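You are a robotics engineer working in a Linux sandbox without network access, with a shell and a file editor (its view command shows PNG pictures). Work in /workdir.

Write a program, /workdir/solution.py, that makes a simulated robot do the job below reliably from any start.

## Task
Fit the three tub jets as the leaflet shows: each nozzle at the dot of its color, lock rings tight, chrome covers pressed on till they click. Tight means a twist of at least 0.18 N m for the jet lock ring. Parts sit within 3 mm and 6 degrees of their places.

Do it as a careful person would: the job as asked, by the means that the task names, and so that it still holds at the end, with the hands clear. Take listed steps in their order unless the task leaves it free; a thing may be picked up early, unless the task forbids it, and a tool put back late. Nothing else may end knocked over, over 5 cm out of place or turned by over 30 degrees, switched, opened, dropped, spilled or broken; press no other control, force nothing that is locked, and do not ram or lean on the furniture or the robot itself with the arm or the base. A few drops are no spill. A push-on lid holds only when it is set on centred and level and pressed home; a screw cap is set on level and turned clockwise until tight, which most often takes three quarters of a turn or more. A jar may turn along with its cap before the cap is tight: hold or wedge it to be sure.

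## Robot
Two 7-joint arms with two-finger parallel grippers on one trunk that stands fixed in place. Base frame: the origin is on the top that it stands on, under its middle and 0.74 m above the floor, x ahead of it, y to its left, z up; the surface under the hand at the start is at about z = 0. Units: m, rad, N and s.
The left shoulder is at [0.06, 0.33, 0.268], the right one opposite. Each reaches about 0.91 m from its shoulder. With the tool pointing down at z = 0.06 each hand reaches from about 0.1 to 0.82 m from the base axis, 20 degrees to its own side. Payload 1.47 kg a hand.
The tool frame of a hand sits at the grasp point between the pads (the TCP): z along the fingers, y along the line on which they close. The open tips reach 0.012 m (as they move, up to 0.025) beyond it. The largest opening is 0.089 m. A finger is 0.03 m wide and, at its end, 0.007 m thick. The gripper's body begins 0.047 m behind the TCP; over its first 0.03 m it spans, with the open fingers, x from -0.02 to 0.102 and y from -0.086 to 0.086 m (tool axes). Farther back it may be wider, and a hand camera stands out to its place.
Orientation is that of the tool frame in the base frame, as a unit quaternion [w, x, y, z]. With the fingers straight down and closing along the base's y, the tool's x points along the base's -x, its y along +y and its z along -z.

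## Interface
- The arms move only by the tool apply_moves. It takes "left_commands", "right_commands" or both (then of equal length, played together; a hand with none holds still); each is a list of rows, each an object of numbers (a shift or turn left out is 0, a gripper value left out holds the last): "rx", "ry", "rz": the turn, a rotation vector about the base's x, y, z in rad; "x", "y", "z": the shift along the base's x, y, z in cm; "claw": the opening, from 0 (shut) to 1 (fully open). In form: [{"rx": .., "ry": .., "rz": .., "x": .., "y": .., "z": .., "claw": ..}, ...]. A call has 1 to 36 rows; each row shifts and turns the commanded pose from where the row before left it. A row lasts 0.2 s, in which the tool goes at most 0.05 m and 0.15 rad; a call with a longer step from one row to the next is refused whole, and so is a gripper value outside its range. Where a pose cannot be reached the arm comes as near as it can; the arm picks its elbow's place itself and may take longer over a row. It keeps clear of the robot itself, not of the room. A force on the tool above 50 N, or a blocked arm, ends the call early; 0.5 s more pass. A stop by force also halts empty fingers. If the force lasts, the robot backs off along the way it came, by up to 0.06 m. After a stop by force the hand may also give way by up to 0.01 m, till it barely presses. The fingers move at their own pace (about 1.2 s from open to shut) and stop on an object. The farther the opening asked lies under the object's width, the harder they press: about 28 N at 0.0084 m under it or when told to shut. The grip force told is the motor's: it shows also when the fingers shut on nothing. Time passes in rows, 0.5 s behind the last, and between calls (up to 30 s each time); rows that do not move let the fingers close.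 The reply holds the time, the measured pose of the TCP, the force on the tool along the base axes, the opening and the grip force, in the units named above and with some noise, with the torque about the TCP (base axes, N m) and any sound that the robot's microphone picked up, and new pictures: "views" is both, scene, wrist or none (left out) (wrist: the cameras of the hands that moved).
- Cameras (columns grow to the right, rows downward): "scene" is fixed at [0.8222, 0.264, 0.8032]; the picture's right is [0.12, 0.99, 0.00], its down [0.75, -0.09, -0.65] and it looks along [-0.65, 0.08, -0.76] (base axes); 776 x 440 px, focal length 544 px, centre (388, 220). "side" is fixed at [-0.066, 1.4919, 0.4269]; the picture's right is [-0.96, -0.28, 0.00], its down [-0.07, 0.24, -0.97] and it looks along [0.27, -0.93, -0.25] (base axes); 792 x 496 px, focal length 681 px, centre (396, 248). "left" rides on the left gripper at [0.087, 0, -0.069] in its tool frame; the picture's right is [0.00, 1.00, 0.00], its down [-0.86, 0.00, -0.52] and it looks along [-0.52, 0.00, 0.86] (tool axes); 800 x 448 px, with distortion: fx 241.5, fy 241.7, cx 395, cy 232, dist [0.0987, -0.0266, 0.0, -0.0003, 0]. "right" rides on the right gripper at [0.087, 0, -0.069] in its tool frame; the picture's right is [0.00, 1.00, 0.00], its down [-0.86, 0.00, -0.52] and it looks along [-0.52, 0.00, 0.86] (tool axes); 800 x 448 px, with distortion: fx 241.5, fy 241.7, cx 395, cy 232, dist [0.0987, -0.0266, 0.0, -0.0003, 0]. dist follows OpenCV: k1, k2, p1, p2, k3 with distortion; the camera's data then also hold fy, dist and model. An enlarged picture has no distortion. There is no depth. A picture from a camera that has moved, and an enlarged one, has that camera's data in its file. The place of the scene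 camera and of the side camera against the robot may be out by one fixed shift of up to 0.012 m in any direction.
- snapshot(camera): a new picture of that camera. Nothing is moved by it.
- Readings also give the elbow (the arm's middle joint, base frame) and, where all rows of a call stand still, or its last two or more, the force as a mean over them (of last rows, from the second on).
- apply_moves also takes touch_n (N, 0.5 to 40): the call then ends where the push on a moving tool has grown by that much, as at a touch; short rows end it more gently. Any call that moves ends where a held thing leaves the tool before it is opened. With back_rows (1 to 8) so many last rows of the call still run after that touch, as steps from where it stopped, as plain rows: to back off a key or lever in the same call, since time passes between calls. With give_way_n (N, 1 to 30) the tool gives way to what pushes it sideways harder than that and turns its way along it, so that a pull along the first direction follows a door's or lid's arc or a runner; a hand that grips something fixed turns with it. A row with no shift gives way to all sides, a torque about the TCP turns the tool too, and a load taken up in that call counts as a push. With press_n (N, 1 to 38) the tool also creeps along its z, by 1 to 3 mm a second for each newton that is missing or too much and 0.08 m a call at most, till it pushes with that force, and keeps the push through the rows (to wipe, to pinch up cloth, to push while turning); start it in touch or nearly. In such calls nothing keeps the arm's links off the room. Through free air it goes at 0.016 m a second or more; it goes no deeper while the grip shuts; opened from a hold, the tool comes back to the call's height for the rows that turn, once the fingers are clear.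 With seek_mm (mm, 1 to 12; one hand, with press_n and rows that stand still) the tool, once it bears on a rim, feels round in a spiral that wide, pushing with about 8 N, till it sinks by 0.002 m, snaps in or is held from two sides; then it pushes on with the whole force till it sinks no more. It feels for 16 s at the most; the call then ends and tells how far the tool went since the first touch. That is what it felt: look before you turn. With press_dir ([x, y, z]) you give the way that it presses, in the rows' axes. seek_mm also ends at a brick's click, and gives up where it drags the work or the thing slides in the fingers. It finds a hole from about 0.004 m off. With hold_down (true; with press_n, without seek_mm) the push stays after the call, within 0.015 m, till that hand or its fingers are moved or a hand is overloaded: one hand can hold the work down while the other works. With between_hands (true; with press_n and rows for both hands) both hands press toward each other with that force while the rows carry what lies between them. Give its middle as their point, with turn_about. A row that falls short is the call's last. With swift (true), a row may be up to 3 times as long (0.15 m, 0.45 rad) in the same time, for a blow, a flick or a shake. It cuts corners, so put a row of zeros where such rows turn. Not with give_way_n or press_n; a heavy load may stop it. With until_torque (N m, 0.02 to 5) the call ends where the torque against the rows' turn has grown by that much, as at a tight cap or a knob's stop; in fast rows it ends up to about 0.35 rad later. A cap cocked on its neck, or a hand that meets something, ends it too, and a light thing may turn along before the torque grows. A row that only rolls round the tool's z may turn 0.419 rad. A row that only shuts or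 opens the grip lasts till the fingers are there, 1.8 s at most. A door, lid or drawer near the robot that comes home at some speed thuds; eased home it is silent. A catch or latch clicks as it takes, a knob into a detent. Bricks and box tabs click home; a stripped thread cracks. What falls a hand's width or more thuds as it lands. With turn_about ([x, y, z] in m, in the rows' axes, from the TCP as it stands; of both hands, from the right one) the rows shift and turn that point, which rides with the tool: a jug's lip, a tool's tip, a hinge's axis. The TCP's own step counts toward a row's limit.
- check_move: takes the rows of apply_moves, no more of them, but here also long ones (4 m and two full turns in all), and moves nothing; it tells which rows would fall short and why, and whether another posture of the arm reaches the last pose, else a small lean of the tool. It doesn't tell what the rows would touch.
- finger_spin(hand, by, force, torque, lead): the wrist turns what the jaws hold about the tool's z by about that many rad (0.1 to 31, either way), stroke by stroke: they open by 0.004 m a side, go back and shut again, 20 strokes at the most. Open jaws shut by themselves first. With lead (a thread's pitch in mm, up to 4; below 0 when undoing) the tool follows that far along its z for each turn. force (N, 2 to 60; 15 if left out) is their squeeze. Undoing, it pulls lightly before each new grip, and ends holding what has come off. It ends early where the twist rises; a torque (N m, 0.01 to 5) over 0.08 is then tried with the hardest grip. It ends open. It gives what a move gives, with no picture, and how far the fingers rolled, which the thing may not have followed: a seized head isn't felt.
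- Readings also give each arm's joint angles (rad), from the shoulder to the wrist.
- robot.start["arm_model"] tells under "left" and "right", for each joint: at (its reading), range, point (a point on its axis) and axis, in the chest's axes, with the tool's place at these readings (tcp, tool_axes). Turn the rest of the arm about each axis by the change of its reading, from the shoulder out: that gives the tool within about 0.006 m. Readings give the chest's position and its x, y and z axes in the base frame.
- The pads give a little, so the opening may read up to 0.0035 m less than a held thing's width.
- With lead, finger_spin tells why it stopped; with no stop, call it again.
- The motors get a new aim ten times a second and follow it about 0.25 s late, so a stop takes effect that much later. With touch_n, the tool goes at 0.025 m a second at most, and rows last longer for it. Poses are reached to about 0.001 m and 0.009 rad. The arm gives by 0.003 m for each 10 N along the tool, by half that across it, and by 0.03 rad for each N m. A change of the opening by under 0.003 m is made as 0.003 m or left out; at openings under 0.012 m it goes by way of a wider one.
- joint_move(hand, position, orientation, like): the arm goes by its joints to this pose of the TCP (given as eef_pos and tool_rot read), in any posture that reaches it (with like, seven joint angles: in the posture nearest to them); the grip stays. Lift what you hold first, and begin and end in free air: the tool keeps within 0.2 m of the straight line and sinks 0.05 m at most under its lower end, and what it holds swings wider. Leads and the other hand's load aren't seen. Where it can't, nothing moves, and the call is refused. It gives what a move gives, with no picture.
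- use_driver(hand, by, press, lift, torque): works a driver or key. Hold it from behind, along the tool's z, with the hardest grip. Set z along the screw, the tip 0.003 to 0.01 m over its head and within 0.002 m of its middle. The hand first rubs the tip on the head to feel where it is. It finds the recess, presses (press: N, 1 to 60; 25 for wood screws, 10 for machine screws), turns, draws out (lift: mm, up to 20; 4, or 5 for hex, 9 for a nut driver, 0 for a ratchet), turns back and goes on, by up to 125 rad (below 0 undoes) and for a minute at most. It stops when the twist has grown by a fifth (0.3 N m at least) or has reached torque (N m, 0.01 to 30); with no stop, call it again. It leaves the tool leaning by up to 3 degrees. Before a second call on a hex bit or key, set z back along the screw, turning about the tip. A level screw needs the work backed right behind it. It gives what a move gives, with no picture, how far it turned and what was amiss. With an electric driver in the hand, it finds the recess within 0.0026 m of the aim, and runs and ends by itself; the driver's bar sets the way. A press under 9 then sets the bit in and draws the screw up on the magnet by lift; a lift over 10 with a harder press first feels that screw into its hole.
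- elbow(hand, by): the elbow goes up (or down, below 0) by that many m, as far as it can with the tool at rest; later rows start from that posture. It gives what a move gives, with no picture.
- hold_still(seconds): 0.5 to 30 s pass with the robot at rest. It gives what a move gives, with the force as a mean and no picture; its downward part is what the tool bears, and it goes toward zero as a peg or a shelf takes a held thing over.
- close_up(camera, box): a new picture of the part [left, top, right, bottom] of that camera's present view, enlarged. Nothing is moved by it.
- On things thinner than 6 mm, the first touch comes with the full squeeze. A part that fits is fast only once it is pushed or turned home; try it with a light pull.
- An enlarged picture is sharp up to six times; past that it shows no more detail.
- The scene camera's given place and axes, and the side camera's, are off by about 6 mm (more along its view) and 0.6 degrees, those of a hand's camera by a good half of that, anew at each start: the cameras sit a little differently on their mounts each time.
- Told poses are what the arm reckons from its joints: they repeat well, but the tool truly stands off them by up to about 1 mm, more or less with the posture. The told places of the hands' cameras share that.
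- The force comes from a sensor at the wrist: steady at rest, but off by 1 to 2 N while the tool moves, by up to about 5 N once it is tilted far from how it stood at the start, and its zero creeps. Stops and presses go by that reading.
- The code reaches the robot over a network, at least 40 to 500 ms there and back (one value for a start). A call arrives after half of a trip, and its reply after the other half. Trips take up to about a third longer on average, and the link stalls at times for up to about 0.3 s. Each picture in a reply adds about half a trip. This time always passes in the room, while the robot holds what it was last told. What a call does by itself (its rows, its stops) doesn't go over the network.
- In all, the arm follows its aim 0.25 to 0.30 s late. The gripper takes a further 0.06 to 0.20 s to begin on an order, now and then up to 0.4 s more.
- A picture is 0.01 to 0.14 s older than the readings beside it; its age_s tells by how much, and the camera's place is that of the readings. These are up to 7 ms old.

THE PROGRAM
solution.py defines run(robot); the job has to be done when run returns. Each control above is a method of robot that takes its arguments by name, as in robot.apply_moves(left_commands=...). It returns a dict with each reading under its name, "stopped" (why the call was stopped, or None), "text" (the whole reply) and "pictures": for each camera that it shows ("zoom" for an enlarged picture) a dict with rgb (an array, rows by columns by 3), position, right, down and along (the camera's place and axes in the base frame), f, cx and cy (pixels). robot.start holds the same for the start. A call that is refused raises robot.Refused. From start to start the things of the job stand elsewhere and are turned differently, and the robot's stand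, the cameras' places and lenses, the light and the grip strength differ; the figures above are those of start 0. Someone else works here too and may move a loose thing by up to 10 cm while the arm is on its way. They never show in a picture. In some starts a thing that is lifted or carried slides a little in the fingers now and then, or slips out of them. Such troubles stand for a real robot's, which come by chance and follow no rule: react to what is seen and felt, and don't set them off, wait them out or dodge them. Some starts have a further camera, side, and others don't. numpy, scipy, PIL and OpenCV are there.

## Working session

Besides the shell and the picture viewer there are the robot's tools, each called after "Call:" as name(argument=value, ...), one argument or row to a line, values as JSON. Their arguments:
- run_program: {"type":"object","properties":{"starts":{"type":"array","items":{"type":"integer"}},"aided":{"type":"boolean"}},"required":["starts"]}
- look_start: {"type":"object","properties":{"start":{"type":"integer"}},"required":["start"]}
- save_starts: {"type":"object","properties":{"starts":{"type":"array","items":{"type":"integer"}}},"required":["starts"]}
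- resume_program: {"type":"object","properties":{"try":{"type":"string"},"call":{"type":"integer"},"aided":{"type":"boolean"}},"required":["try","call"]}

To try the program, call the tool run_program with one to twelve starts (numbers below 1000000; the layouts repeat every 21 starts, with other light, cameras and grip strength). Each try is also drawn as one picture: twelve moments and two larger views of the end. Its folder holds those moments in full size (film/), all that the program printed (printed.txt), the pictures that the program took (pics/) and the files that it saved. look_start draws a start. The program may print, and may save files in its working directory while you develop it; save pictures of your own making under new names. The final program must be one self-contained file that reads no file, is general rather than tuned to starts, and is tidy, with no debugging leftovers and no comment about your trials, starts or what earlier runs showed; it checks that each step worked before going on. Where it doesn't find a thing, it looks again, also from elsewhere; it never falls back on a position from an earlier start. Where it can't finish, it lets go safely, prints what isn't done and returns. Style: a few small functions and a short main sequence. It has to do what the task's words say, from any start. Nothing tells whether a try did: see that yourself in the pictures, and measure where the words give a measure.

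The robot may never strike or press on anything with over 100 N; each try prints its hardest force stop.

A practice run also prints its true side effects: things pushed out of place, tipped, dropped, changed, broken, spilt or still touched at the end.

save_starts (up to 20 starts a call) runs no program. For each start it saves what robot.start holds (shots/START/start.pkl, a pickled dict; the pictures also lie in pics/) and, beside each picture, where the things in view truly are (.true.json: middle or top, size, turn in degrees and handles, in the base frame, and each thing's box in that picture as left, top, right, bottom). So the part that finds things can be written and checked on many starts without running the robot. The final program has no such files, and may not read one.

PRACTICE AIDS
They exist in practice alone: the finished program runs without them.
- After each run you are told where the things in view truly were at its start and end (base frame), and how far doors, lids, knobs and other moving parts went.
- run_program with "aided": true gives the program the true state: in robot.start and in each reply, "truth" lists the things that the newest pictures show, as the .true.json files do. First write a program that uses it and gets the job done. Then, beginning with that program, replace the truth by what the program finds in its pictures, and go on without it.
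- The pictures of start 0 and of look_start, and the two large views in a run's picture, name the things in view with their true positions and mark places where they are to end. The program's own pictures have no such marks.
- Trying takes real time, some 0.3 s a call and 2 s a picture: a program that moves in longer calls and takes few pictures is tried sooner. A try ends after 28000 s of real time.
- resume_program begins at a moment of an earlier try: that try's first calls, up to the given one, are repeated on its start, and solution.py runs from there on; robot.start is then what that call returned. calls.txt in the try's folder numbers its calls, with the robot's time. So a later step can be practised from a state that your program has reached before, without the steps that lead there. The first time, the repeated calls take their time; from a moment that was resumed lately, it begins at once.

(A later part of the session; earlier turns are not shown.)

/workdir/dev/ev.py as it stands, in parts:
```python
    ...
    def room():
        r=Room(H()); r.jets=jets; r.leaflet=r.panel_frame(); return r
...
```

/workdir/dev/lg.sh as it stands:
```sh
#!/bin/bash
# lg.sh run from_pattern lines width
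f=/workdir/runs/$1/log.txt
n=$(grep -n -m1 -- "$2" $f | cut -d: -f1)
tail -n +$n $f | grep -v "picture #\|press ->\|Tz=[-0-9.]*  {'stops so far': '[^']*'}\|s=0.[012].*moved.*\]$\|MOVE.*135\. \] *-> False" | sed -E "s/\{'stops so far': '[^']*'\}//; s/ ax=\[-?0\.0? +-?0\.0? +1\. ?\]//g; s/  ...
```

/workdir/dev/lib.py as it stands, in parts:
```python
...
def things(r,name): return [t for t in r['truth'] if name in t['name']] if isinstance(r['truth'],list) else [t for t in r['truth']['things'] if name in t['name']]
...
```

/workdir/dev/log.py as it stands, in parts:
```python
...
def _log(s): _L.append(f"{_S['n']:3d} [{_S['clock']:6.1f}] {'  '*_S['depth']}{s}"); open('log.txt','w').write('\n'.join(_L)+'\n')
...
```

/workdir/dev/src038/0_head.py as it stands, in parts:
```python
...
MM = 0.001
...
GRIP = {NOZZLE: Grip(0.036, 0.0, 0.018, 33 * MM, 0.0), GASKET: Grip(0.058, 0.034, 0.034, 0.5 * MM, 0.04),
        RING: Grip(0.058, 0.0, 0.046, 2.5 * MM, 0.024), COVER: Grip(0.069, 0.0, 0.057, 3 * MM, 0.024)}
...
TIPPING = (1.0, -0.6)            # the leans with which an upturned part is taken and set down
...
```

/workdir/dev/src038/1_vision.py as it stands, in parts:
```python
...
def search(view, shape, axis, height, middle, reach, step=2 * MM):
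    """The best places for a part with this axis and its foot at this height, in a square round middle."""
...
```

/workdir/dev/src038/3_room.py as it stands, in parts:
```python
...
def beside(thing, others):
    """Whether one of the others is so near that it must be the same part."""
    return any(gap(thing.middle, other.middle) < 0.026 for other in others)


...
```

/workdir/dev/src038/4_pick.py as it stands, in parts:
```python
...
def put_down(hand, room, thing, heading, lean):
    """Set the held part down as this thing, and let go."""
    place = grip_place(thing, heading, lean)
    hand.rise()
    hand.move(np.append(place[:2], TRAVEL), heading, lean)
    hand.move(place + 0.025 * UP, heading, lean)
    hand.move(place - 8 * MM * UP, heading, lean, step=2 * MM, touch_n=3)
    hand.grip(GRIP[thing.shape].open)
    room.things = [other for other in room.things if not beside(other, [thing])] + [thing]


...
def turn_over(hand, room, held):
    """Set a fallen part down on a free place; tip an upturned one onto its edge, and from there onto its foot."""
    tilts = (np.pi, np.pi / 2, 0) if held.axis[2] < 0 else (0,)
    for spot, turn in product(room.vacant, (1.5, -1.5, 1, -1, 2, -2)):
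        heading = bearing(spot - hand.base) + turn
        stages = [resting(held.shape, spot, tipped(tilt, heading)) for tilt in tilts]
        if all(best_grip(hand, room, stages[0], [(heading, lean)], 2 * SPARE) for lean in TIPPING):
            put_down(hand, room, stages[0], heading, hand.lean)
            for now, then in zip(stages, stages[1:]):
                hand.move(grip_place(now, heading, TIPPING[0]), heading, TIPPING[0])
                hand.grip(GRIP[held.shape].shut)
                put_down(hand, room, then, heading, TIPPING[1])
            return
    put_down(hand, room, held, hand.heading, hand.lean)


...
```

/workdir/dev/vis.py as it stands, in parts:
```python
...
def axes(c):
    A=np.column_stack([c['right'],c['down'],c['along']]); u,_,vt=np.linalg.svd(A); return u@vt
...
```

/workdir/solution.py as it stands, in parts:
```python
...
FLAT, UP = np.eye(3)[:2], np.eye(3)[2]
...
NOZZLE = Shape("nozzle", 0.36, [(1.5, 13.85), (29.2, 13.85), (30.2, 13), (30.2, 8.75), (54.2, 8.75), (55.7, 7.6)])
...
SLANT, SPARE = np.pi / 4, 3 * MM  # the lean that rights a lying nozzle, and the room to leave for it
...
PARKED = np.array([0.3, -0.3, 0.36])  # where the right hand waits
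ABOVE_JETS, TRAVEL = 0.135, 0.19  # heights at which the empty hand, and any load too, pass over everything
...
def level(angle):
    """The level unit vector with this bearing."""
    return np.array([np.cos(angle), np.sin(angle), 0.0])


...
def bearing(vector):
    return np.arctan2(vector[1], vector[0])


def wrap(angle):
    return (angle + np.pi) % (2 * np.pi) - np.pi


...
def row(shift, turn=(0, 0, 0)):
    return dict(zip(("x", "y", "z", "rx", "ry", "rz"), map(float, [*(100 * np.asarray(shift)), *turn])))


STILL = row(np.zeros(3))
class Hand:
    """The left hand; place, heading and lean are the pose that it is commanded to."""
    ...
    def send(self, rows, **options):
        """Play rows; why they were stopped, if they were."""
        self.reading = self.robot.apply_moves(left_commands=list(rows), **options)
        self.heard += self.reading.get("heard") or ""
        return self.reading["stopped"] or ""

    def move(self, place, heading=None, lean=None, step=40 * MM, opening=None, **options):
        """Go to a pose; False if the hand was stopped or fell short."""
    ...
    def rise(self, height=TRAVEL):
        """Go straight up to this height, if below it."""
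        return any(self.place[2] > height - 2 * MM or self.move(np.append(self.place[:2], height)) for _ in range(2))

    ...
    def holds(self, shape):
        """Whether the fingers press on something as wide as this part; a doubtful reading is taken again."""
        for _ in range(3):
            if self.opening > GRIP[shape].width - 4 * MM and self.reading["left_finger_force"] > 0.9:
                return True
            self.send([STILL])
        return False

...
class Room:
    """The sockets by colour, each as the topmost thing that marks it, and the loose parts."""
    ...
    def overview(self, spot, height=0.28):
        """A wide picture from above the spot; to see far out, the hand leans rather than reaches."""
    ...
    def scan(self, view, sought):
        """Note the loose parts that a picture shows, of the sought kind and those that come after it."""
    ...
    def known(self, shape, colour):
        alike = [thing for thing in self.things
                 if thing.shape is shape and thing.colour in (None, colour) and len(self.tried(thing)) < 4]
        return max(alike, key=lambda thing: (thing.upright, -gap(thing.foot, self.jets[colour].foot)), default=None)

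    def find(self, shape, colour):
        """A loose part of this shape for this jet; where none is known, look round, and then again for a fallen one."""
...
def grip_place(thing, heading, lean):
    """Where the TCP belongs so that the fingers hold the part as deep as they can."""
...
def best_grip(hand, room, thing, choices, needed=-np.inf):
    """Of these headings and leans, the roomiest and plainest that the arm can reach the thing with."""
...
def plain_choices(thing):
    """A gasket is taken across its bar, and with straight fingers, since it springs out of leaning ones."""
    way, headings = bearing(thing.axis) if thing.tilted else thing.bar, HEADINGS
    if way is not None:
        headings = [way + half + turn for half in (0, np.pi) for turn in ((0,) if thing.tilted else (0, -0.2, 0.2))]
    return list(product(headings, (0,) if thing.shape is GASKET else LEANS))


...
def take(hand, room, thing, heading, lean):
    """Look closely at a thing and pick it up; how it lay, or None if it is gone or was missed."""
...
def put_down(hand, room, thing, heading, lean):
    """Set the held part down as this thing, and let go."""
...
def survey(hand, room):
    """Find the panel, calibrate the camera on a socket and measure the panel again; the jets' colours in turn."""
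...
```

```bash
cd /workdir && python3 - <<'E'
import glob,re
for d in sorted(glob.glob('runs/03[135678]_start*')):
    L=open(d+'/log.txt').read().split('\n'); n=sum('put_down <nozzle' in l for l in L); out=[]; ctx=''
    for i,l in enumerate(L):
        m=re.search(r'\] +(take|put_down|set_on) (?:\w+ )?<(\w+)',l)
        if m: ctx=m[1]+':'+m[2]
        if re.search(r'(take|put_down|set_on) ->',l): ctx=''
        if 'left the tool' in l and ctx and not any('DROP' in x for x in L[i:i+6]): out.append(ctx+'@'+l.split()[0])
    if n or out: print(d[5:],n,out)
E
```

```text
031_start32 0 ['set_on:gasket@217']
031_start35 2 []
031_start40 4 []
033_start44 0 ['take:gasket@161']
033_start45 2 ['take:gasket@160']
033_start46 0 ['set_on:cover@452']
033_start47 0 ['set_on:cover@412']
033_start52 0 ['set_on:nozzle@100']
035_start0 2 []
035_start2 4 []
035_start6 7 ['put_down:nozzle@238', 'take:nozzle@344', 'take:gasket@553']
035_start9 6 ['take:nozzle@142', 'set_on:nozzle@290']
036_start0 2 ['put_down:nozzle@74']
036_start14 5 []
036_start19 10 []
036_start2 6 ['take:nozzle@176']
036_start3 4 []
036_start4 3 []
036_start7 2 ['take:gasket@576', 'take:gasket@595']
036_start9 2 ['take:gasket@613', 'set_on:gasket@637']
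037_start0 4 ['set_on:gasket@412']
037_start12 2 []
037_start19 5 ['take:nozzle@324']
037_start3 6 []
037_start4 4 ['take:gasket@435', 'take:gasket@463']
037_start6 30 ['put_down:nozzle@927', 'set_on:gasket@1004']
037_start7 5 []
037_start9 6 []
038_start56 5 ['take:nozzle@38', 'set_on:nozzle@58', 'take:nozzle@158', 'put_down:nozzle@225']
038_start61 4 []
038_start64 0 ['take:gasket@194']
038_start66 4 ['put_down:nozzle@93', 'put_down:nozzle@122']
```

```bash
cd /workdir && python3 - <<'E'
import glob,re
for d in sorted(glob.glob('runs/03[138]_start*'))+sorted(glob.glob('runs/037_start*')):
    L=open(d+'/log.txt').read().split('\n'); out=[]
    for i,l in enumerate(L):
        if 'in_hand ->' in l:
            m=re.search(r'fit <(\w+).*moved \[ *(\S+) +(\S+) +([-\d.]+)',L[i-2])
            if m and m[1]!='gasket' and abs(float(m[4]))>2.5: out.append(m[1][0]+m[4])
    if out: print(d[5:],' '.join(out))
E
dev/lg.sh 038_start56 "mount blue nozzle" 40 150 | grep -v "check \| scan " | head -26
```

```text
27 mount blue nozzle
30 best_grip -> (1.0472, 0)
30 take <nozzle blue [246.8 692.6 7.8] s=0.50> 1.0472 0
32 apply 5 p=[246.7 692.6 117.8] w=0.036 ff=0.0 F=[-0.2, -0.3, 0.2] 
33 fit <nozzle blue [247.5 691.6 6.5] s=0.64> moved [0.7 -1. -1.3]
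35 apply 5 p=[247.4 691.3 64.2] w=0.036 ff=0.0 F=[-0.1, -0.3, 0.0] 
36 apply p=[247.4 691.4 64.4] w=0.0175 ff=27.5 F=[-0.1, -0.3, 0.2] 
38 apply p=[247.4 691.5 135.7] w=0.0 ff=16.5 F=[-0.1, -0.3, 0.0] row 3: LEFT 
42 take -> None
48 best_grip -> (1.3963, 0)
48 take <nozzle blue [247.5 694. 8.1] s=0.53> 1.3963 0
50 apply 5 p=[247.6 693.8 119.1] w=0.036 ff=0.2 F=[-0.3, -0.3, 0.0] 
51 fit <nozzle blue [248. 693. 6.1] s=0.70> moved [0.6 -1. -2.]
53 apply 5 p=[248.4 693.3 64.6] w=0.036 ff=0.1 F=[-0.1, -1.0, 0.0] 
54 apply p=[248.5 693.4 64.8] w=0.0175 ff=27.8 F=[-0.1, -1.0, 0.0] 
56 take -> <nozzle blue [248. 693. 6.1] s=0.70>
56 set_on blue <nozzle blue [248. 693. 6.1] s=0.70> 0
58 apply p=[281.6 556.6 173.3] w=0.0 ff=22.6 F=[-0.5, -0.4, -0.1] row 5: LEFT {'heard': 'thud'}
60 fit <socket [251.7 451.4 69.] s=0.83> moved [-0.2 -0.2 0.]
63 set_on -> False
75 best_grip -> (1.0472, 0)
75 take <nozzle blue [271.2 631.7 8.] s=0.52> 1.0472 0
77 apply 5 p=[270.8 631.8 119.3] w=0.036 ff=0.0 F=[0.0, -0.6, 0.0] 
78 fit <nozzle blue [271.7 631.1 6.5] s=0.63> moved [0.5 -0.6 -1.5]
80 apply 5 p=[271.7 630.6 64.7] w=0.036 ff=0.0 F=[-0.3, -0.6, 0.3] 
81 apply p=[271.8 630.6 64.8] w=0.0175 ff=27.5 F=[-0.2, -0.5, 0.3] 
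```

```bash
cd /workdir && grep -B2 "in_hand ->" runs/038_start56/log.txt | head -3 | cut -c1-160; python3 - <<'E'
import glob,re
for d in sorted(glob.glob('runs/03[1378]_start*')):
    L=open(d+'/log.txt').read().split('\n'); out=[]
    for i,l in enumerate(L):
        if 'in_hand ->' in l:
            m=re.search(r'fit <(\w+).*moved \[ *(\S+) +(\S+) +([-\d.]+)',L[i-2])
            if m and m[1]!='gasket': out.append(float(m[4]))
    if out and min(out)<-1.8: print(d[5:],[o for o in out if o<-1.5])
E
for x in 035_start6:238 035_start6:344 035_start9:142 036_start0:74 036_start2:176 037_start19:324 037_start6:927; do echo "== $x"; grep -B9 -m1 -E "^ *${x#*:} .*left the tool" runs/${x%:*}/log.txt | grep -E "take <|put_down <|ff=2|left the tool" | sed -E "s/ +/ /g; s/Tz=.* row/ row/; s/ Tz.*//" | cut -c1-150; done
```

```text
== 035_start6:238
237 [ 332.5] put_down <nozzle yellow [ 69.7 624.7 14.5] ax=[ 0.95 0.31 -0. ] s=0.68> 6.5940 0
238 [ 337.7] apply p=[113.9 639.6 190. ] w=0.0 ff=16.0 F=[-0.2, 0.1, 0.3]  row 23: the held thing left the tool 
== 035_start6:344
337 [ 485.8] take <nozzle blue [275.9 617.6 20.8] ax=[0.99 0.12 0. ] s=0.47> -3.0256 0.7854
343 [ 497.8] apply p=[336.2 624.8 38.9] w=0.0175 ff=28.1 F=[-0.1, 0.3, 0.0]
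344 [ 499.0] apply p=[335.9 625.1 110.4] w=0.0 ff=15.9 F=[-0.1, 0.6, -0.2]  row 3: the held thing left the tool 
== 035_start9:142
135 [ 253.7] take <nozzle yellow [254. 673. 20.9] ax=[ 0.06 -1. 0. ] s=0.41> 1.6319 0.7854
141 [ 267.8] apply p=[257.7 613. 37.5] w=0.0176 ff=26.8 F=[0.4, 0.1, -0.1]
142 [ 269.6] apply p=[258.1 613.2 109.7] w=0.0 ff=21.6 F=[0.7, 0.3, -0.8]  row 3: the held thing left the tool 
== 036_start0:74
 68 [ 131.8] apply p=[164.1 654.4 33.7] w=0.0178 ff=28.5 F=[-0.1, 0.2, 0.4]
 73 [ 135.7] put_down <nozzle blue [157.6 662. 20.2] ax=[ 0.91 -0.42 -0. ] s=0.55> 8.9881 0
 74 [ 140.5] apply p=[193.3 644.8 189.5] w=0.0 ff=23.1 F=[0.2, 0.2, 0.3]  row 18: the held thing left the tool 
== 036_start2:176
168 [ 278.2] take <nozzle yellow [241.3 283.3 70. ] ax=[-0.74 -0.67 0. ] s=0.46> 0.7362 -0.3000
174 [ 292.7] apply p=[208.7 253.3 88.7] w=0.0176 ff=28.0 F=[0.6, 0.3, 0.1]
176 [ 294.2] apply p=[208.5 252.8 125.7] w=0.0 ff=20.0 F=[0.3, 0.4, 0.4]  row 1: the held thing left the tool 
== 037_start19:324
317 [ 744.5] take <nozzle yellow [330.5 587. 23.4] ax=[-0.78 0.62 0. ] s=0.53> -0.6693 0.7854
323 [ 761.8] apply p=[282.9 623.8 37.9] w=0.0175 ff=27.5 F=[0.8, 0.1, 2.2]
324 [ 763.0] apply p=[282.4 622.9 67.5] w=0.0 ff=16.3 F=[0.7, 0.1, 2.0]  row 4: the held thing left the tool 
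== 037_start6:927
915 [1486.7] take <nozzle yellow [170.8 668.5 20.1] ax=[ 0.89 -0.45 0. ] s=0.50> 2.6752 0.7854
921 [1502.9] apply p=[224.5 641. 36.4] w=0.0175 ff=28.3 F=[-0.2, 0.9, 0.4]
925 [1508.0] put_down <nozzle yellow [195.6 655.8 6.6] ax=[0. 0. 1.] s=0.54> 1.2217 -0.7854
927 [1513.1] apply p=[201.9 672.7 157.4] w=0.0 ff=22.1 F=[-0.5, 0.3, 0.3]  row 4: the held thing left the tool {'heard': 'thud'}
```

```bash
cd /workdir && python3 - <<'E'
import glob,re
for d in sorted(glob.glob('runs/03[13678]_start*')):
    L=open(d+'/log.txt').read().split('\n'); out=[]
    for i,l in enumerate(L):
        if re.search('in_hand +->',l):
            m=re.search(r'fit <(\w+).*moved \[ *(\S+) +(\S+) +([-\d.]+)',L[i-2])
            if m and m[1]!='gasket': out.append((float(m[4]),m[1][0]))
    if out and min(out)[0]<-2.5: print(d[5:],len(out),' '.join(f'{k}{o}' for o,k in out if o<-2.2))
E
```

```text
036_start19 7 n-3.2
038_start62 9 l-3.6
038_start64 9 n-3.4 n-2.3
```

```bash
cd /workdir && cat > dev/x40.py <<'E'

def _state(hand,colour,tag):
    t=[q for q in hand.robot.snapshot(camera='left').get('truth') or [] if colour in q['name'] and 'nozzle' in q['name']]
    if not t: return tag+' unseen'
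    q=t[0]; loc=hand.axes.inv().apply(np.array(q['centre'])-hand.tcp)*1000
    return f"{tag} {np.round(loc,0)} t{q['tilt']} w{hand.opening*1000:.1f}"
def _run(robot):
    hand=Hand(robot); room=Room(hand)
    robot.apply_moves(right_commands=[row((PARKED - robot.start["right_eef_pos"]) / 20)] * 20)
    colours=survey(hand,room); colour=colours[-1]
    for k in range(12):
        thing=room.find(NOZZLE,colour)
        if not thing: break
        room.scan(room.overview(thing.middle,0.23),NOZZLE); thing=room.known(NOZZLE,colour)
        if not thing or thing.upright: continue
        way=bearing(-thing.axis)
        choice=(k%2 and best_grip(hand,room,thing,[(way,SLANT)],0)) or best_grip(hand,room,thing,plain_choices(thing))
        out=[]
        g=Hand.grip
        def grip(self,o):
            g(self,o)
            if o==0: out.append(_state(hand,colour,'shut'))
        Hand.grip=grip
        taken=take(hand,room,thing,*choice); Hand.grip=g
        if taken:
            out.append(_state(hand,colour,'lift')); hand.rise()
            h=hand.heading; out0=bearing(hand.place-hand.base)
            hand.move(hand.place, out0-2.0*np.sign(wrap(h-out0)), choice[1] if choice[1]!=SLANT else 0.3); out.append(_state(hand,colour,'turn'))
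            hand.send([STILL]*15); out.append(_state(hand,colour,'wait'))
            if hand.holds(NOZZLE):
                spot=np.array([0.22,0.76,0]); nw=bearing(spot-hand.base)+1.5
                goal=replace(taken,foot=spot+NOZZLE.radius*(UP+2*level(nw)),axis=-level(nw))
                pose=(nw+choice[0]-way,choice[1])
                if abs(wrap(pose[0]-bearing(spot-hand.base)))>2.5: goal,pose=taken,choice
                place=grip_place(goal,*pose); hand.move(np.append(place[:2],TRAVEL),*pose); out.append(_state(hand,colour,'back'))
                put_down(hand,room,goal,*pose)
        _log(f"EXP lean {choice[1]:.2f} rel {wrap(choice[0]-way):.1f} "+' | '.join(out))
E
cat src/*.py dev/log.py dev/x40.py > solution.py; python3 -c "import solution"
```

```text
(no output)
```

Call:
run_program(
  starts=[19,66,14],
  aided=true,
)

```text
start 19: the program ran to its end; ended at 660 s after 342 calls; force stops 0; side effects: none; picture: runs/039_start19/film.png
truly, at the start (base frame, m): blue jet nozzle middle [0.276, 0.751, 0.014], turned -5.0 degrees; jet gasket middle [0.213, 0.135, 0.017], turned -90.0 degrees; yellow jet nozzle middle [0.117, 0.508, 0.014], turned -92.0 degrees; jet gasket middle [0.258, 0.05, 0.017], turned -90.0 degrees; grey jet nozzle middle [0.308, 0.602, 0.035], turned -79.0 degrees; jet gasket middle [0.303, 0.135, 0.017], turned -90.0 degrees; jet lock ring middle [0.405, 0.573, 0.015], turned -78.0 degrees; chrome jet cover middle [0.443, 0.279, 0.021], turned -31.0 degrees; jet lock ring middle [0.397, 0.497, 0.015], turned 85.0 degrees; chrome jet cover middle [0.403, 0.19, 0.021], turned -90.0 degrees; jet lock ring middle [0.394, 0.414, 0.015], turned 0.0 degrees; chrome jet cover middle [0.414, 0.059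, 0.021], turned -38.0 degrees; tub jets leaflet middle [0.6, 0.35, 0.133], turned -90.0 degrees; tub jets board middle [0.328, 0.35, 0.007], turned -90.0 degrees; jet panel middle [0.253, 0.35, 0.039], turned -90.0 degrees; teal pajama top middle [0.31, -0.228, 0.022], its own corners (two of the hem, then the upper outer ends) [[0.333, -0.279, 0.003], [0.304, -0.224, 0.002], [0.372, -0.196, 0.001], [0.195, -0.272, 0.002]], the middle of its top edge [0.275, -0.183, 0.002], 22% lying open
truly, at the end (base frame, m): blue jet nozzle middle [0.22, 0.76, 0.014], turned -115.0 degrees; jet gasket middle [0.213, 0.135, 0.017], turned -90.0 degrees; yellow jet nozzle middle [0.117, 0.508, 0.014], turned -92.0 degrees; jet gasket middle [0.258, 0.05, 0.017], turned -90.0 degrees; grey jet nozzle middle [0.308, 0.602, 0.035], turned -79.0 degrees; jet gasket middle [0.303, 0.135, 0.017], turned -90.0 degrees; jet lock ring middle [0.405, 0.573, 0.015], turned -78.0 degrees; chrome jet cover middle [0.443, 0.279, 0.021], turned -31.0 degrees; jet lock ring middle [0.397, 0.497, 0.015], turned 85.0 degrees; chrome jet cover middle [0.403, 0.19, 0.021], turned -90.0 degrees; jet lock ring middle [0.394, 0.414, 0.015], turned 0.0 degrees; chrome jet cover middle [0.414, 0.059, 0.021], turned -38.0 degrees; teal pajama top middle [0.31, -0.228, 0.022], its own corners (two of the hem, then the upper outer ends) [[0.333, -0.279, 0.003], [0.304, -0.224, 0.002], [0.372, -0.196, 0.001], [0.195, -0.272, 0.002]], the middle of its top edge [0.275, -0.183, 0.002], 22% lying open; jet panel middle [0.253, 0.35, 0.039], turned -90.0 degrees; tub jets board middle [0.328, 0.35, 0.007], turned -90.0 degrees; folded pajama top middle [0.577, -0.264, 0.031], turned 1.0 degrees

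start 66: the program ran to its end; ended at 590 s after 314 calls; force stops 0; side effects: jet nozzle1 is still touched; picture: runs/039_start66/film.png
truly, at the start (base frame, m): blue jet nozzle middle [0.268, 0.575, 0.035], turned -179.0 degrees; jet gasket middle [0.213, 0.035, 0.017], turned -90.0 degrees; yellow jet nozzle middle [0.11, 0.499, 0.014], turned -85.0 degrees; jet gasket middle [0.258, -0.05, 0.017], turned -90.0 degrees; grey jet nozzle middle [0.265, 0.501, 0.035], turned 9.0 degrees; jet gasket middle [0.303, 0.035, 0.017], turned -90.0 degrees; jet lock ring middle [0.443, 0.498, 0.015], turned 42.0 degrees; chrome jet cover middle [0.424, 0.179, 0.021], turned -139.0 degrees; jet lock ring middle [0.403, 0.415, 0.015], turned -90.0 degrees; chrome jet cover middle [0.375, 0.09, 0.021], turned 170.0 degrees; jet lock ring middle [0.374, 0.33, 0.015], turned -111.0 degrees; chrome jet cover middle [0.436, -0.002, 0.021], turned -111.0 degrees; jet panel middle [0.253, 0.25, 0.039], turned -90.0 degrees; tub jets board middle [0.328, 0.25, 0.007], turned -90.0 degrees; tub jets leaflet middle [0.6, 0.25, 0.133], turned -90.0 degrees
truly, at the end (base frame, m): blue jet nozzle middle [0.268, 0.575, 0.035], turned -179.0 degrees; jet gasket middle [0.213, 0.035, 0.017], turned -90.0 degrees; yellow jet nozzle middle [0.276, 0.757, 0.014], turned 80.0 degrees; jet gasket middle [0.258, -0.05, 0.017], turned -90.0 degrees; grey jet nozzle middle [0.265, 0.501, 0.035], turned 9.0 degrees; jet gasket middle [0.303, 0.035, 0.017], turned -90.0 degrees; jet lock ring middle [0.443, 0.498, 0.015], turned 42.0 degrees; chrome jet cover middle [0.424, 0.179, 0.021], turned -139.0 degrees; jet lock ring middle [0.403, 0.415, 0.015], turned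 -90.0 degrees; chrome jet cover middle [0.375, 0.09, 0.021], turned 170.0 degrees; jet lock ring middle [0.374, 0.33, 0.015], turned -111.0 degrees; chrome jet cover middle [0.436, -0.002, 0.021], turned -111.0 degrees; teal pajama top middle [0.31, -0.328, 0.022], its own corners (two of the hem, then the upper outer ends) [[0.333, -0.379, 0.003], [0.304, -0.324, 0.002], [0.372, -0.296, 0.001], [0.195, -0.372, 0.002]], the middle of its top edge [0.275, -0.283, 0.002], 22% lying open; folded pajama top middle [0.577, -0.364, 0.031], turned 1.0 degrees; folded pajama top middle [0.576, -0.356, 0.01], turned -1.0 degrees

start 14: the program ran to its end; ended at 713 s after 338 calls; force stops 0; side effects: none; picture: runs/039_start14/film.png
truly, at the start (base frame, m): blue jet nozzle middle [0.248, 0.692, 0.035], turned 112.0 degrees; jet gasket middle [0.213, 0.135, 0.017], turned -90.0 degrees; yellow jet nozzle middle [0.107, 0.585, 0.014], turned -93.0 degrees; jet gasket middle [0.258, 0.05, 0.017], turned -90.0 degrees; grey jet nozzle middle [0.266, 0.567, 0.035], turned -2.0 degrees; jet gasket middle [0.303, 0.135, 0.017], turned -90.0 degrees; jet lock ring middle [0.403, 0.6, 0.015], turned -90.0 degrees; chrome jet cover middle [0.403, 0.28, 0.021], turned -90.0 degrees; jet lock ring middle [0.418, 0.534, 0.015], turned -81.0 degrees; chrome jet cover middle [0.394, 0.197, 0.021], turned -4.0 degrees; jet lock ring middle [0.361, 0.439, 0.015], turned 137.0 degrees; chrome jet cover middle [0.386, 0.098, 0.021], turned 3.0 degrees; tub jets leaflet middle [0.6, 0.35, 0.133], turned -90.0 degrees; jet panel middle [0.253, 0.35, 0.039], turned -90.0 degrees; tub jets board middle [0.328, 0.35, 0.007], turned -90.0 degrees
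truly, at the end (base frame, m): blue jet nozzle middle [0.248, 0.692, 0.035], turned 112.0 degrees; jet gasket middle [0.213, 0.135, 0.017], turned -90.0 degrees; yellow jet nozzle middle [0.22, 0.76, 0.014], turned 66.0 degrees; jet gasket middle [0.258, 0.05, 0.017], turned -90.0 degrees; grey jet nozzle middle [0.266, 0.567, 0.035], turned -2.0 degrees; jet gasket middle [0.303, 0.135, 0.017], turned -90.0 degrees; jet lock ring middle [0.403, 0.6, 0.015], turned -90.0 degrees; chrome jet cover middle [0.403, 0.28, 0.021], turned -90.0 degrees; jet lock ring middle [0.418, 0.534, 0.015], turned -81.0 degrees; chrome jet cover middle [0.394, 0.197, 0.021], turned -4.0 degrees; jet lock ring middle [0.361, 0.439, 0.015], turned 137.0 degrees; chrome jet cover middle [0.386, 0.098, 0.021], turned 3.0 degrees; teal pajama top middle [0.31, -0.228, 0.022], its own corners (two of the hem, then the upper outer ends) [[0.333, -0.279, 0.003], [0.304, -0.224, 0.002], [0.372, -0.196, 0.001], [0.195, -0.272, 0.002]], the middle of its top edge [0.275, -0.183, 0.002], 22% lying open; jet panel middle [0.253, 0.35, 0.039], turned -90.0 degrees; tub jets board middle [0.328, 0.35, 0.007], turned -90.0 degrees; folded pajama top middle [0.577, -0.264, 0.031], turned 1.0 degrees
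```

```bash
cd /workdir && for s in 19 66 14; do echo == $s; grep -h "EXP\|left the tool" runs/039_start$s/log.txt | sed -E 's/ +/ /g; s/\[ /[/g; s/\.( |\])/\1/g; s/^ ?[0-9]+ \[[0-9. ]*\] //; s/ w17\.[0-9]//g; s/ ff=.*row/ row/' | cut -c1-170; done
```

```text
== 19
EXP lean 0.00 rel -3.1 shut [-19 -1 13] t90 | lift [-19 0 13] t90 | turn [-19 0 14] t90 | wait [-19 0 14] t90 | back [-18 -1 14] t90
EXP lean 0.79 rel 0.0 shut [12 0 34] t90 | lift [12 1 34] t90 | turn [12 0 34] t62 | wait [12 0 34] t62 | back [11 -0 34] t90
EXP lean 0.00 rel 0.0 shut [20 0 13] t90 | lift [20 -0 13] t90 | turn [20 1 13] t90 | wait [20 1 13] t90 | back [20 -0 13] t90
EXP lean 0.79 rel 0.0 shut [12 -0 35] t90 | lift [12 0 34] t90 | turn [12 1 34] t62 | wait [12 1 34] t62 | back [11 -0 36] t87
EXP lean 0.00 rel 0.0 shut [20 -0 12] t90 | lift [20 -0 12] t90 | turn [20 0 12] t90 | wait [20 0 12] t90 | back [20 -0 13] t86
EXP lean 0.79 rel 0.0 shut [12 -0 34] t90 | lift [11 -0 35] t90 | turn [12 0 34] t62 | wait [12 0 34] t62 | back [11 -0 34] t90
EXP lean 0.00 rel 0.0 shut [19 -1 12] t90 | lift [20 -1 12] t90 | turn [20 0 12] t90 | wait [20 -0 11] t90 | back [20 0 11] t90
EXP lean 0.79 rel 0.0 shut [12 0 34] t90 | lift [12 0 35] t90 | turn [11 1 35] t62 | wait [11 1 35] t62 | back [11 -0 34] t90
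EXP lean 0.00 rel 0.0 shut [20 0 11] t90 | lift [20 -0 12] t90 | turn [20 0 12] t90 | wait [20 0 12] t90 | back [20 -0 12] t90
EXP lean 0.79 rel 0.0 shut [11 1 35] t90 | lift [12 -0 35] t90 | turn [11 0 36] t62 | wait [11 0 35] t62 | back [12 0 35] t90
EXP lean 0.00 rel 0.0 shut [20 0 12] t90 | lift [20 -0 12] t90 | turn [20 0 12] t89 | wait [20 0 12] t89 | back [20 -0 12] t90
EXP lean 0.79 rel 0.0 shut [12 0 34] t90 | lift [12 -0 34] t90 | turn [11 1 35] t62 | wait [11 1 35] t62 | back [12 0 34] t90
== 66
EXP lean -0.30 rel -0.0 shut [22 0 11] t90 | lift [22 -1 12] t90 | turn [23 0 12] t90 | wait [23 0 11] t90 | back [23 -0 12] t90
EXP lean 0.79 rel 0.0 shut [12 0 36] t90 | lift [12 -0 36] t90 | turn [11 0 36] t62 | wait [11 0 36] t62 | back [12 -1 36] t90
EXP lean 0.00 rel 0.0 shut [20 0 14] t90 | lift [19 -0 14] t90 | turn [19 -0 15] t90 | wait [19 0 15] t90 | back [20 -0 14] t90
apply p=[249.8 747.5 189.3] w=0.0 row 14: the held thing left the tool {'heard': 'thud'}
EXP lean 0.79 rel 0.0 shut [12 -1 35] t90 | lift [12 -0 36] t90 | turn [11 0 35] t62 | wait [11 -0 35] t62 | back [-72 -190 177] t90 w0.0
EXP lean 0.00 rel 0.0 
EXP lean 0.00 rel 0.0 shut [19 -0 13] t90 | lift [19 0 14] t90 | turn [18 0 14] t90 | wait [18 0 14] t90 | back [19 -0 14] t90
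EXP lean 0.00 rel 3.1 shut [-20 0 14] t90 | lift [-20 0 14] t90 | turn [-20 0 14] t90 | wait [-20 0 14] t90 | back [-20 0 15] t90
EXP lean 0.79 rel 0.0 shut [12 -1 35] t90 | lift [11 0 35] t90 | turn [11 -0 35] t62 | wait [11 -0 35] t62 | back [12 -1 35] t90
EXP lean 0.00 rel -3.1 shut [-20 -0 14] t90 | lift [-20 -0 15] t90 | turn [-19 -1 15] t90 | wait [-19 -0 15] t90 | back [-20 0 17] t85
EXP lean 0.79 rel 0.0 shut [12 -0 36] t90 | lift [12 0 35] t90 | turn [12 0 35] t62 | wait [11 0 35] t62 | back [12 -0 35] t90
apply p=[237.5 752.7 190.4] w=0.0 row 10: the held thing left the tool {'heard': 'thud'}
EXP lean 0.00 rel -3.1 shut [-20 0 14] t90 | lift [-20 -0 15] t90 | turn [44 -32 176] t90 w0.0 | wait [44 -32 176] t90 w0.0
apply p=[237.9 752.5 189.8] w=0.0 row 27: the held thing left the tool {'heard': 'thud'}
EXP lean 0.00 rel -3.1 shut [-20 -0 14] t90 | lift [-21 -0 14] t90 | turn [-20 0 14] t90 | wait [-20 0 14] t90 | back [32 -8 176] t90 w0.0
== 14
EXP lean 0.00 rel 0.0 shut [20 1 13] t90 | lift [20 1 13] t90 | turn [20 -1 14] t90 | wait [21 -1 14] t90 | back [20 -1 14] t90
EXP lean 0.00 rel 0.0 shut [20 -1 14] t90 | lift [19 -0 14] t90 | turn [20 0 14] t90 | wait [20 0 14] t90 | back [19 -0 14] t90
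EXP lean 0.00 rel 0.0 shut [20 -1 14] t90 | lift [20 -1 15] t90 | turn [21 0 14] t90 | wait [21 0 14] t90 | back [20 -1 14] t90
EXP lean 0.00 rel 0.0 shut [19 -1 14] t90 | lift [20 -1 15] t90 | turn [20 1 14] t90 | wait [20 1 14] t90 | back [20 -0 15] t90
EXP lean 0.00 rel 0.0 shut [20 -1 14] t90 | lift [19 -1 14] t90 | turn [21 0 14] t90 | wait [21 0 14] t90 | back [20 -1 14] t90
EXP lean 0.00 rel 0.0 shut [20 -0 12] t90 | lift [21 -1 13] t90 | turn [21 0 13] t90 | wait [21 0 13] t90 | back [20 -1 13] t90
EXP lean 0.00 rel 0.0 shut [20 -1 13] t90 | lift [20 -0 14] t90 | turn [20 0 14] t90 | wait [20 0 14] t90 | back [20 -0 14] t90
EXP lean 0.00 rel 0.0 shut [20 -1 14] t90 | lift [20 -1 14] t90 | turn [20 1 14] t90 | wait [20 1 14] t90 | back [20 0 14] t90
EXP lean 0.00 rel 0.0 shut [19 -0 12] t90 | lift [19 -0 13] t90 | turn [20 0 12] t90 | wait [20 0 13] t90 | back [19 0 12] t90
EXP lean 0.00 rel 0.0 shut [20 -1 13] t90 | lift [20 -1 13] t90 | turn [21 -0 14] t90 | wait [21 -0 13] t90 | back [20 -0 14] t90
EXP lean 0.00 rel 0.0 shut [19 -1 13] t90 | lift [19 -0 13] t90 | turn [20 -0 14] t90 | wait [20 0 14] t90 | back [19 -0 14] t90
EXP lean 0.00 rel 0.0 shut [20 -1 14] t90 | lift [20 -1 15] t90 | turn [20 1 15] t90 | wait [21 0 15] t90 | back [19 -1 15] t90
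```

```bash
cd /workdir; (cat src/*.py dev/log.py dev/x40.py | sed 's/choice=(k%2 and/choice=(0 and/; s/range(12):\n        thing=room.find/XX/'; echo; echo "GRIP[NOZZLE]=Grip(0.044,0.0,0.028,4*MM,0.0)") > solution.py; python3 -c "import solution"
```

```text
(no output)
```

Call:
run_program(
  starts=[66,56,19],
  aided=true,
)

```text
start 66: the program ran to its end; ended at 608 s after 322 calls; force stops 0; side effects: none; picture: runs/040_start66/film.png
truly, at the start (base frame, m): blue jet nozzle middle [0.268, 0.575, 0.035], turned -179.0 degrees; jet gasket middle [0.213, 0.035, 0.017], turned -90.0 degrees; yellow jet nozzle middle [0.11, 0.499, 0.014], turned -85.0 degrees; jet gasket middle [0.258, -0.05, 0.017], turned -90.0 degrees; grey jet nozzle middle [0.265, 0.501, 0.035], turned 9.0 degrees; jet gasket middle [0.303, 0.035, 0.017], turned -90.0 degrees; jet lock ring middle [0.443, 0.498, 0.015], turned 42.0 degrees; chrome jet cover middle [0.424, 0.179, 0.021], turned -139.0 degrees; jet lock ring middle [0.403, 0.415, 0.015], turned -90.0 degrees; chrome jet cover middle [0.375, 0.09, 0.021], turned 170.0 degrees; jet lock ring middle [0.374, 0.33, 0.015], turned -111.0 degrees; chrome jet cover middle [0.436, -0.002, 0.021], turned -111.0 degrees; jet panel middle [0.253, 0.25, 0.039], turned -90.0 degrees; tub jets board middle [0.328, 0.25, 0.007], turned -90.0 degrees; tub jets leaflet middle [0.6, 0.25, 0.133], turned -90.0 degrees
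truly, at the end (base frame, m): blue jet nozzle middle [0.268, 0.575, 0.035], turned -179.0 degrees; jet gasket middle [0.213, 0.035, 0.017], turned -90.0 degrees; yellow jet nozzle middle [0.22, 0.761, 0.014], turned 66.0 degrees; jet gasket middle [0.258, -0.05, 0.017], turned -90.0 degrees; grey jet nozzle middle [0.265, 0.501, 0.035], turned 9.0 degrees; jet gasket middle [0.303, 0.035, 0.017], turned -90.0 degrees; jet lock ring middle [0.443, 0.498, 0.015], turned 42.0 degrees; chrome jet cover middle [0.424, 0.179, 0.021], turned -139.0 degrees; jet lock ring middle [0.403, 0.415, 0.015], turned -90.0 degrees; chrome jet cover middle [0.375, 0.09, 0.021], turned 170.0 degrees; jet lock ring middle [0.374, 0.33, 0.015], turned -111.0 degrees; chrome jet cover middle [0.436, -0.002, 0.021], turned -111.0 degrees; teal pajama top middle [0.31, -0.328, 0.022], its own corners (two of the hem, then the upper outer ends) [[0.333, -0.379, 0.003], [0.304, -0.324, 0.002], [0.372, -0.296, 0.001], [0.195, -0.372, 0.002]], the middle of its top edge [0.275, -0.283, 0.002], 22% lying open; folded pajama top middle [0.577, -0.364, 0.031], turned 1.0 degrees; folded pajama top middle [0.576, -0.356, 0.01], turned -1.0 degrees

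start 56: the program ran to its end; ended at 704 s after 322 calls; force stops 0; side effects: none; picture: runs/040_start56/film.png
truly, at the start (base frame, m): blue jet nozzle middle [0.248, 0.692, 0.035], turned 112.0 degrees; jet gasket middle [0.213, 0.135, 0.017], turned -90.0 degrees; yellow jet nozzle middle [0.107, 0.585, 0.014], turned -93.0 degrees; jet gasket middle [0.258, 0.05, 0.017], turned -90.0 degrees; grey jet nozzle middle [0.266, 0.567, 0.035], turned -2.0 degrees; jet gasket middle [0.303, 0.135, 0.017], turned -90.0 degrees; jet lock ring middle [0.403, 0.6, 0.015], turned -90.0 degrees; chrome jet cover middle [0.403, 0.28, 0.021], turned -90.0 degrees; jet lock ring middle [0.418, 0.534, 0.015], turned -81.0 degrees; chrome jet cover middle [0.394, 0.197, 0.021], turned -4.0 degrees; jet lock ring middle [0.361, 0.439, 0.015], turned 137.0 degrees; chrome jet cover middle [0.386, 0.098, 0.021], turned 3.0 degrees; teal pajama top middle [0.31, -0.228, 0.022], its own corners (two of the hem, then the upper outer ends) [[0.333, -0.279, 0.003], [0.304, -0.224, 0.002], [0.372, -0.196, 0.001], [0.195, -0.272, 0.002]], the middle of its top edge [0.275, -0.183, 0.002], 22% lying open; folded pajama top middle [0.577, -0.264, 0.031], turned 1.0 degrees; tub jets leaflet middle [0.6, 0.35, 0.133], turned -90.0 degrees; folded pajama top middle [0.576, -0.256, 0.01], turned -1.0 degrees
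truly, at the end (base frame, m): blue jet nozzle middle [0.248, 0.692, 0.035], turned 112.0 degrees; jet gasket middle [0.213, 0.135, 0.017], turned -90.0 degrees; yellow jet nozzle middle [0.219, 0.761, 0.014], turned 66.0 degrees; jet gasket middle [0.258, 0.05, 0.017], turned -90.0 degrees; grey jet nozzle middle [0.266, 0.567, 0.035], turned -2.0 degrees; jet gasket middle [0.303, 0.135, 0.017], turned -90.0 degrees; jet lock ring middle [0.403, 0.6, 0.015], turned -90.0 degrees; chrome jet cover middle [0.403, 0.28, 0.021], turned -90.0 degrees; jet lock ring middle [0.418, 0.534, 0.015], turned -81.0 degrees; chrome jet cover middle [0.394, 0.197, 0.021], turned -4.0 degrees; jet lock ring middle [0.361, 0.439, 0.015], turned 137.0 degrees; chrome jet cover middle [0.386, 0.098, 0.021], turned 3.0 degrees; tap repair board middle [0.32, 0.772, -0.196], turned 180.0 degrees; teal pajama top middle [0.31, -0.228, 0.022], its own corners (two of the hem, then the upper outer ends) [[0.333, -0.279, 0.003], [0.304, -0.224, 0.002], [0.372, -0.196, 0.001], [0.195, -0.272, 0.002]], the middle of its top edge [0.275, -0.183, 0.002], 22% lying open; jet panel middle [0.253, 0.35, 0.039], turned -90.0 degrees; folded pajama top middle [0.577, -0.264, 0.031], turned 1.0 degrees

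start 19: the program ran to its end; ended at 324 s after 179 calls; force stops 0; side effects: none; picture: runs/040_start19/film.png
truly, at the start (base frame, m): blue jet nozzle middle [0.276, 0.751, 0.014], turned -5.0 degrees; jet gasket middle [0.213, 0.135, 0.017], turned -90.0 degrees; yellow jet nozzle middle [0.117, 0.508, 0.014], turned -92.0 degrees; jet gasket middle [0.258, 0.05, 0.017], turned -90.0 degrees; grey jet nozzle middle [0.308, 0.602, 0.035], turned -79.0 degrees; jet gasket middle [0.303, 0.135, 0.017], turned -90.0 degrees; jet lock ring middle [0.405, 0.573, 0.015], turned -78.0 degrees; chrome jet cover middle [0.443, 0.279, 0.021], turned -31.0 degrees; jet lock ring middle [0.397, 0.497, 0.015], turned 85.0 degrees; chrome jet cover middle [0.403, 0.19, 0.021], turned -90.0 degrees; jet lock ring middle [0.394, 0.414, 0.015], turned 0.0 degrees; chrome jet cover middle [0.414, 0.059, 0.021], turned -38.0 degrees; tub jets leaflet middle [0.6, 0.35, 0.133], turned -90.0 degrees; tub jets board middle [0.328, 0.35, 0.007], turned -90.0 degrees; jet panel middle [0.253, 0.35, 0.039], turned -90.0 degrees; teal pajama top middle [0.31, -0.228, 0.022], its own corners (two of the hem, then the upper outer ends) [[0.333, -0.279, 0.003], [0.304, -0.224, 0.002], [0.372, -0.196, 0.001], [0.195, -0.272, 0.002]], the middle of its top edge [0.275, -0.183, 0.002], 22% lying open
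truly, at the end (base frame, m): blue jet nozzle middle [0.276, 0.776, 0.028], turned 104.0 degrees; jet gasket middle [0.213, 0.135, 0.017], turned -90.0 degrees; yellow jet nozzle middle [0.117, 0.508, 0.014], turned -92.0 degrees; jet gasket middle [0.258, 0.05, 0.017], turned -90.0 degrees; grey jet nozzle middle [0.308, 0.602, 0.035], turned -79.0 degrees; jet gasket middle [0.303, 0.135, 0.017], turned -90.0 degrees; jet lock ring middle [0.405, 0.573, 0.015], turned -78.0 degrees; chrome jet cover middle [0.443, 0.279, 0.021], turned -31.0 degrees; jet lock ring middle [0.397, 0.497, 0.015], turned 85.0 degrees; chrome jet cover middle [0.403, 0.19, 0.021], turned -90.0 degrees; jet lock ring middle [0.394, 0.414, 0.015], turned 0.0 degrees; chrome jet cover middle [0.414, 0.059, 0.021], turned -38.0 degrees; teal pajama top middle [0.31, -0.228, 0.022], its own corners (two of the hem, then the upper outer ends) [[0.333, -0.279, 0.003], [0.304, -0.224, 0.002], [0.372, -0.196, 0.001], [0.195, -0.272, 0.002]], the middle of its top edge [0.275, -0.183, 0.002], 22% lying open; folded pajama top middle [0.577, -0.264, 0.031], turned 1.0 degrees; folded pajama top middle [0.576, -0.256, 0.01], turned -1.0 degrees
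```

```bash
cd /workdir; for s in 66 56 19; do echo == $s; grep -h "EXP\|left the tool" runs/040_start$s/log.txt | sed -E 's/ +/ /g; s/\[ /[/g; s/\.( |\])/\1/g; s/^ ?[0-9]+ \[[0-9. ]*\] //; s/ w2[67]\.[0-9]//g; s/ ff=.*row/ row/; s/shut[^|]*\| //; s/\| wait[^|]*//' | cut -c1-130; done
```

```text
== 66
EXP lean -0.30 rel 0.0 lift [-7 1 21] t90 | turn [-8 0 21] t90 | back [-6 -0 25] t93
EXP lean 0.00 rel 0.0 lift [-10 0 14] t90 | turn [-10 1 13] t90 | back [-10 -0 14] t90
EXP lean 0.00 rel 0.0 lift [-9 -1 14] t90 | turn [-9 0 14] t90 | back [-9 0 14] t90
apply p=[211 764.8 190 ] w=0.0 row 10: the held thing left the tool {'heard': 'thud'}
EXP lean 0.00 rel 0.0 lift [-9 -0 14] t90 | turn [64 54 176] t90 w0.0 
EXP lean 0.00 rel -3.1 lift [9 0 12] t90 | turn [9 0 12] t90 | back [9 0 12] t90
EXP lean 0.00 rel 0.0 lift [-10 0 14] t90 | turn [-9 -0 14] t90 | back [-9 -0 14] t90
EXP lean 0.00 rel 0.0 lift [-9 0 14] t90 | turn [-9 0 13] t90 | back [-9 -1 13] t90
EXP lean 0.00 rel 0.0 lift [-9 -0 13] t90 | turn [-9 0 14] t90 | back [-9 -0 14] t90
EXP lean 0.00 rel 0.0 lift [-10 0 14] t90 | turn [-11 0 15] t90 | back [-9 0 15] t90
EXP lean 0.00 rel 0.0 lift [-10 0 12] t90 | turn [-9 0 12] t90 | back [-9 -0 13] t90
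EXP lean 0.00 rel 0.0 lift [-9 -0 14] t90 | turn [-10 -0 14] t90 | back [-10 -0 14] t90
EXP lean 0.00 rel -0.0 lift [-9 0 14] t90 | turn [-9 0 14] t90 | back [-9 1 14] t90
== 56
EXP lean 0.00 rel 0.0 lift [-7 -0 15] t90 | turn [-10 0 15] t90 | back [-9 0 17] t93
EXP lean 0.00 rel 0.0 lift [-11 1 14] t90 | turn [-10 -0 17] t95 | back [-10 1 17] t94
EXP lean 0.00 rel 0.0 lift [-11 0 13] t90 | turn [-9 0 13] t90 | back [-10 1 13] t90
apply p=[210.4 765.2 190 ] w=0.0 row 12: the held thing left the tool {'heard': 'thud'}
EXP lean 0.00 rel -0.0 lift [-10 0 13] t90 | turn [-35 -75 176] t90 w0.0 
EXP lean 0.00 rel -3.1 lift [10 1 13] t90 | turn [11 -1 12] t90 | back [10 -0 12] t90
EXP lean 0.00 rel 0.0 lift [-10 0 13] t90 | turn [-8 -0 12] t90 | back [-10 0 12] t90
apply p=[212.4 764.7 189.9] w=0.0 row 24: the held thing left the tool {'heard': 'thud'}
EXP lean 0.00 rel 0.0 lift [-11 1 13] t90 | turn [-10 -0 13] t90 | back [-34 12 176] t90 w0.0
EXP lean 0.00 rel 0.0 
EXP lean 0.00 rel 3.1 lift [11 -0 14] t90 | turn [9 -0 14] t90 | back [11 -0 14] t90
EXP lean 0.00 rel -3.1 lift [10 -0 15] t90 | turn [9 0 14] t90 | back [11 -1 14] t90
EXP lean 0.00 rel -3.1 lift [10 -1 14] t90 | turn [10 -0 14] t90 | back [10 -0 14] t90
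EXP lean 0.00 rel -3.1 lift [10 -0 15] t92 | turn [9 0 15] t92 | back [9 -0 15] t92
== 19
EXP lean 0.00 rel -3.1 lift [9 0 13] t90 | turn [10 0 13] t90 | back [10 -0 13] t90
EXP lean 0.00 rel 0.0 lift [-10 -0 13] t90 | turn [-10 0 14] t90 | back [-9 0 13] t90
EXP lean 0.00 rel 0.0 lift [-10 0 13] t90 | turn [-10 0 13] t90 | back [-10 -1 13] t90
EXP lean 0.00 rel 0.0 lift [-10 -0 13] t90 | turn [-9 0 13] t90 | back [-10 -0 13] t90
apply p=[211.6 763.5 189.6] w=0.0 row 20: the held thing left the tool {'heard': 'thud'}
EXP lean 0.00 rel 0.0 lift [-10 -0 13] t90 | turn [37 -54 163] t0 w0.0 
```

```bash
cd /workdir && python3 - <<'E'
def sub(f,a,b):
    s=open(f).read(); assert s.count(a)==1,(f,a,s.count(a)); open(f,'w').write(s.replace(a,b))
sub('src/4_pick.py','''    """Set the held part down as this thing, and let go."""
    place = grip_place(thing, heading, lean)
    hand.rise()
    hand.move(np.append(place[:2], TRAVEL), heading, lean)
    hand.move(place + 0.025 * UP, heading, lean)
    hand.move(place - 8 * MM * UP, heading, lean, step=2 * MM, touch_n=3)
    hand.grip(GRIP[thing.shape].open)
    room.things = [other for other in room.things if not beside(other, [thing])] + [thing]
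''','''    """Set the held part down as this thing, and let go; False if it was lost on the way."""
    place = grip_place(thing, heading, lean)
    hand.rise()
    hand.move(np.append(place[:2], TRAVEL), heading, lean)
    if hand.holds(thing.shape):
        hand.move(place + 0.025 * UP, heading, lean)
    room.things = [other for other in room.things if not beside(other, [thing])]
    room.last_seen[thing.shape] = thing.middle
    if kept := hand.holds(thing.shape):
        hand.move(place - 8 * MM * UP, heading, lean, step=2 * MM, touch_n=3)
        room.things.append(thing)
    else:
        room.fallen.add(thing.shape)
    hand.grip(GRIP[thing.shape].open)
    return kept
''')
sub('src/4_pick.py','''            put_down(hand, room, stages[0], heading, hand.lean)
            for now, then in zip(stages, stages[1:]):
                hand.move(grip_place(now, heading, TIPPING[0]), heading, TIPPING[0])
                hand.grip(GRIP[held.shape].shut)
                put_down(hand, room, then, heading, TIPPING[1])
            return
''','''            kept = put_down(hand, room, stages[0], heading, hand.lean)
            for now, then in zip(stages, stages[1:]):
                if kept and hand.move(grip_place(now, heading, TIPPING[0]), heading, TIPPING[0]):
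                    hand.grip(GRIP[held.shape].shut)
                    kept = put_down(hand, room, then, heading, TIPPING[1])
            return
''')
E
python3 - <<'E'
import glob,re
n=0
for d in sorted(glob.glob('/workdir/runs/03[13678]_start*')):
    cur=''
    for l in open(d+'/log.txt'):
        m=re.search(r'\] mount (\w+ [\w ]+)$',l.rstrip())
        if m: cur=m[1]
        h=re.search(r"'heard': '([^']*)'",l)
        if h and ('snap' in h[1] or 'pop' in h[1]) and 'cover' not in cur: print(d[-12:],cur,l[:150]); n+=1
print('snaps/pops outside cover steps:',n)
E
grep -h -A3 "put_down -> " runs/03[67]*/log.txt | grep -E "MOVE.* 1\.0000|MOVE.*False" | head -5 | cut -c1-160
```

```text
snaps/pops outside cover steps: 0
115 [ 232.9]   MOVE [178.7 829.8 190. ] -> False
1417 [2345.2]     MOVE [201.6 652.8  35.3] 2.6771 1.0000 -> False
1425 [2364.2]     MOVE [201.6 652.8  35.3] 2.6771 1.0000 -> False
```

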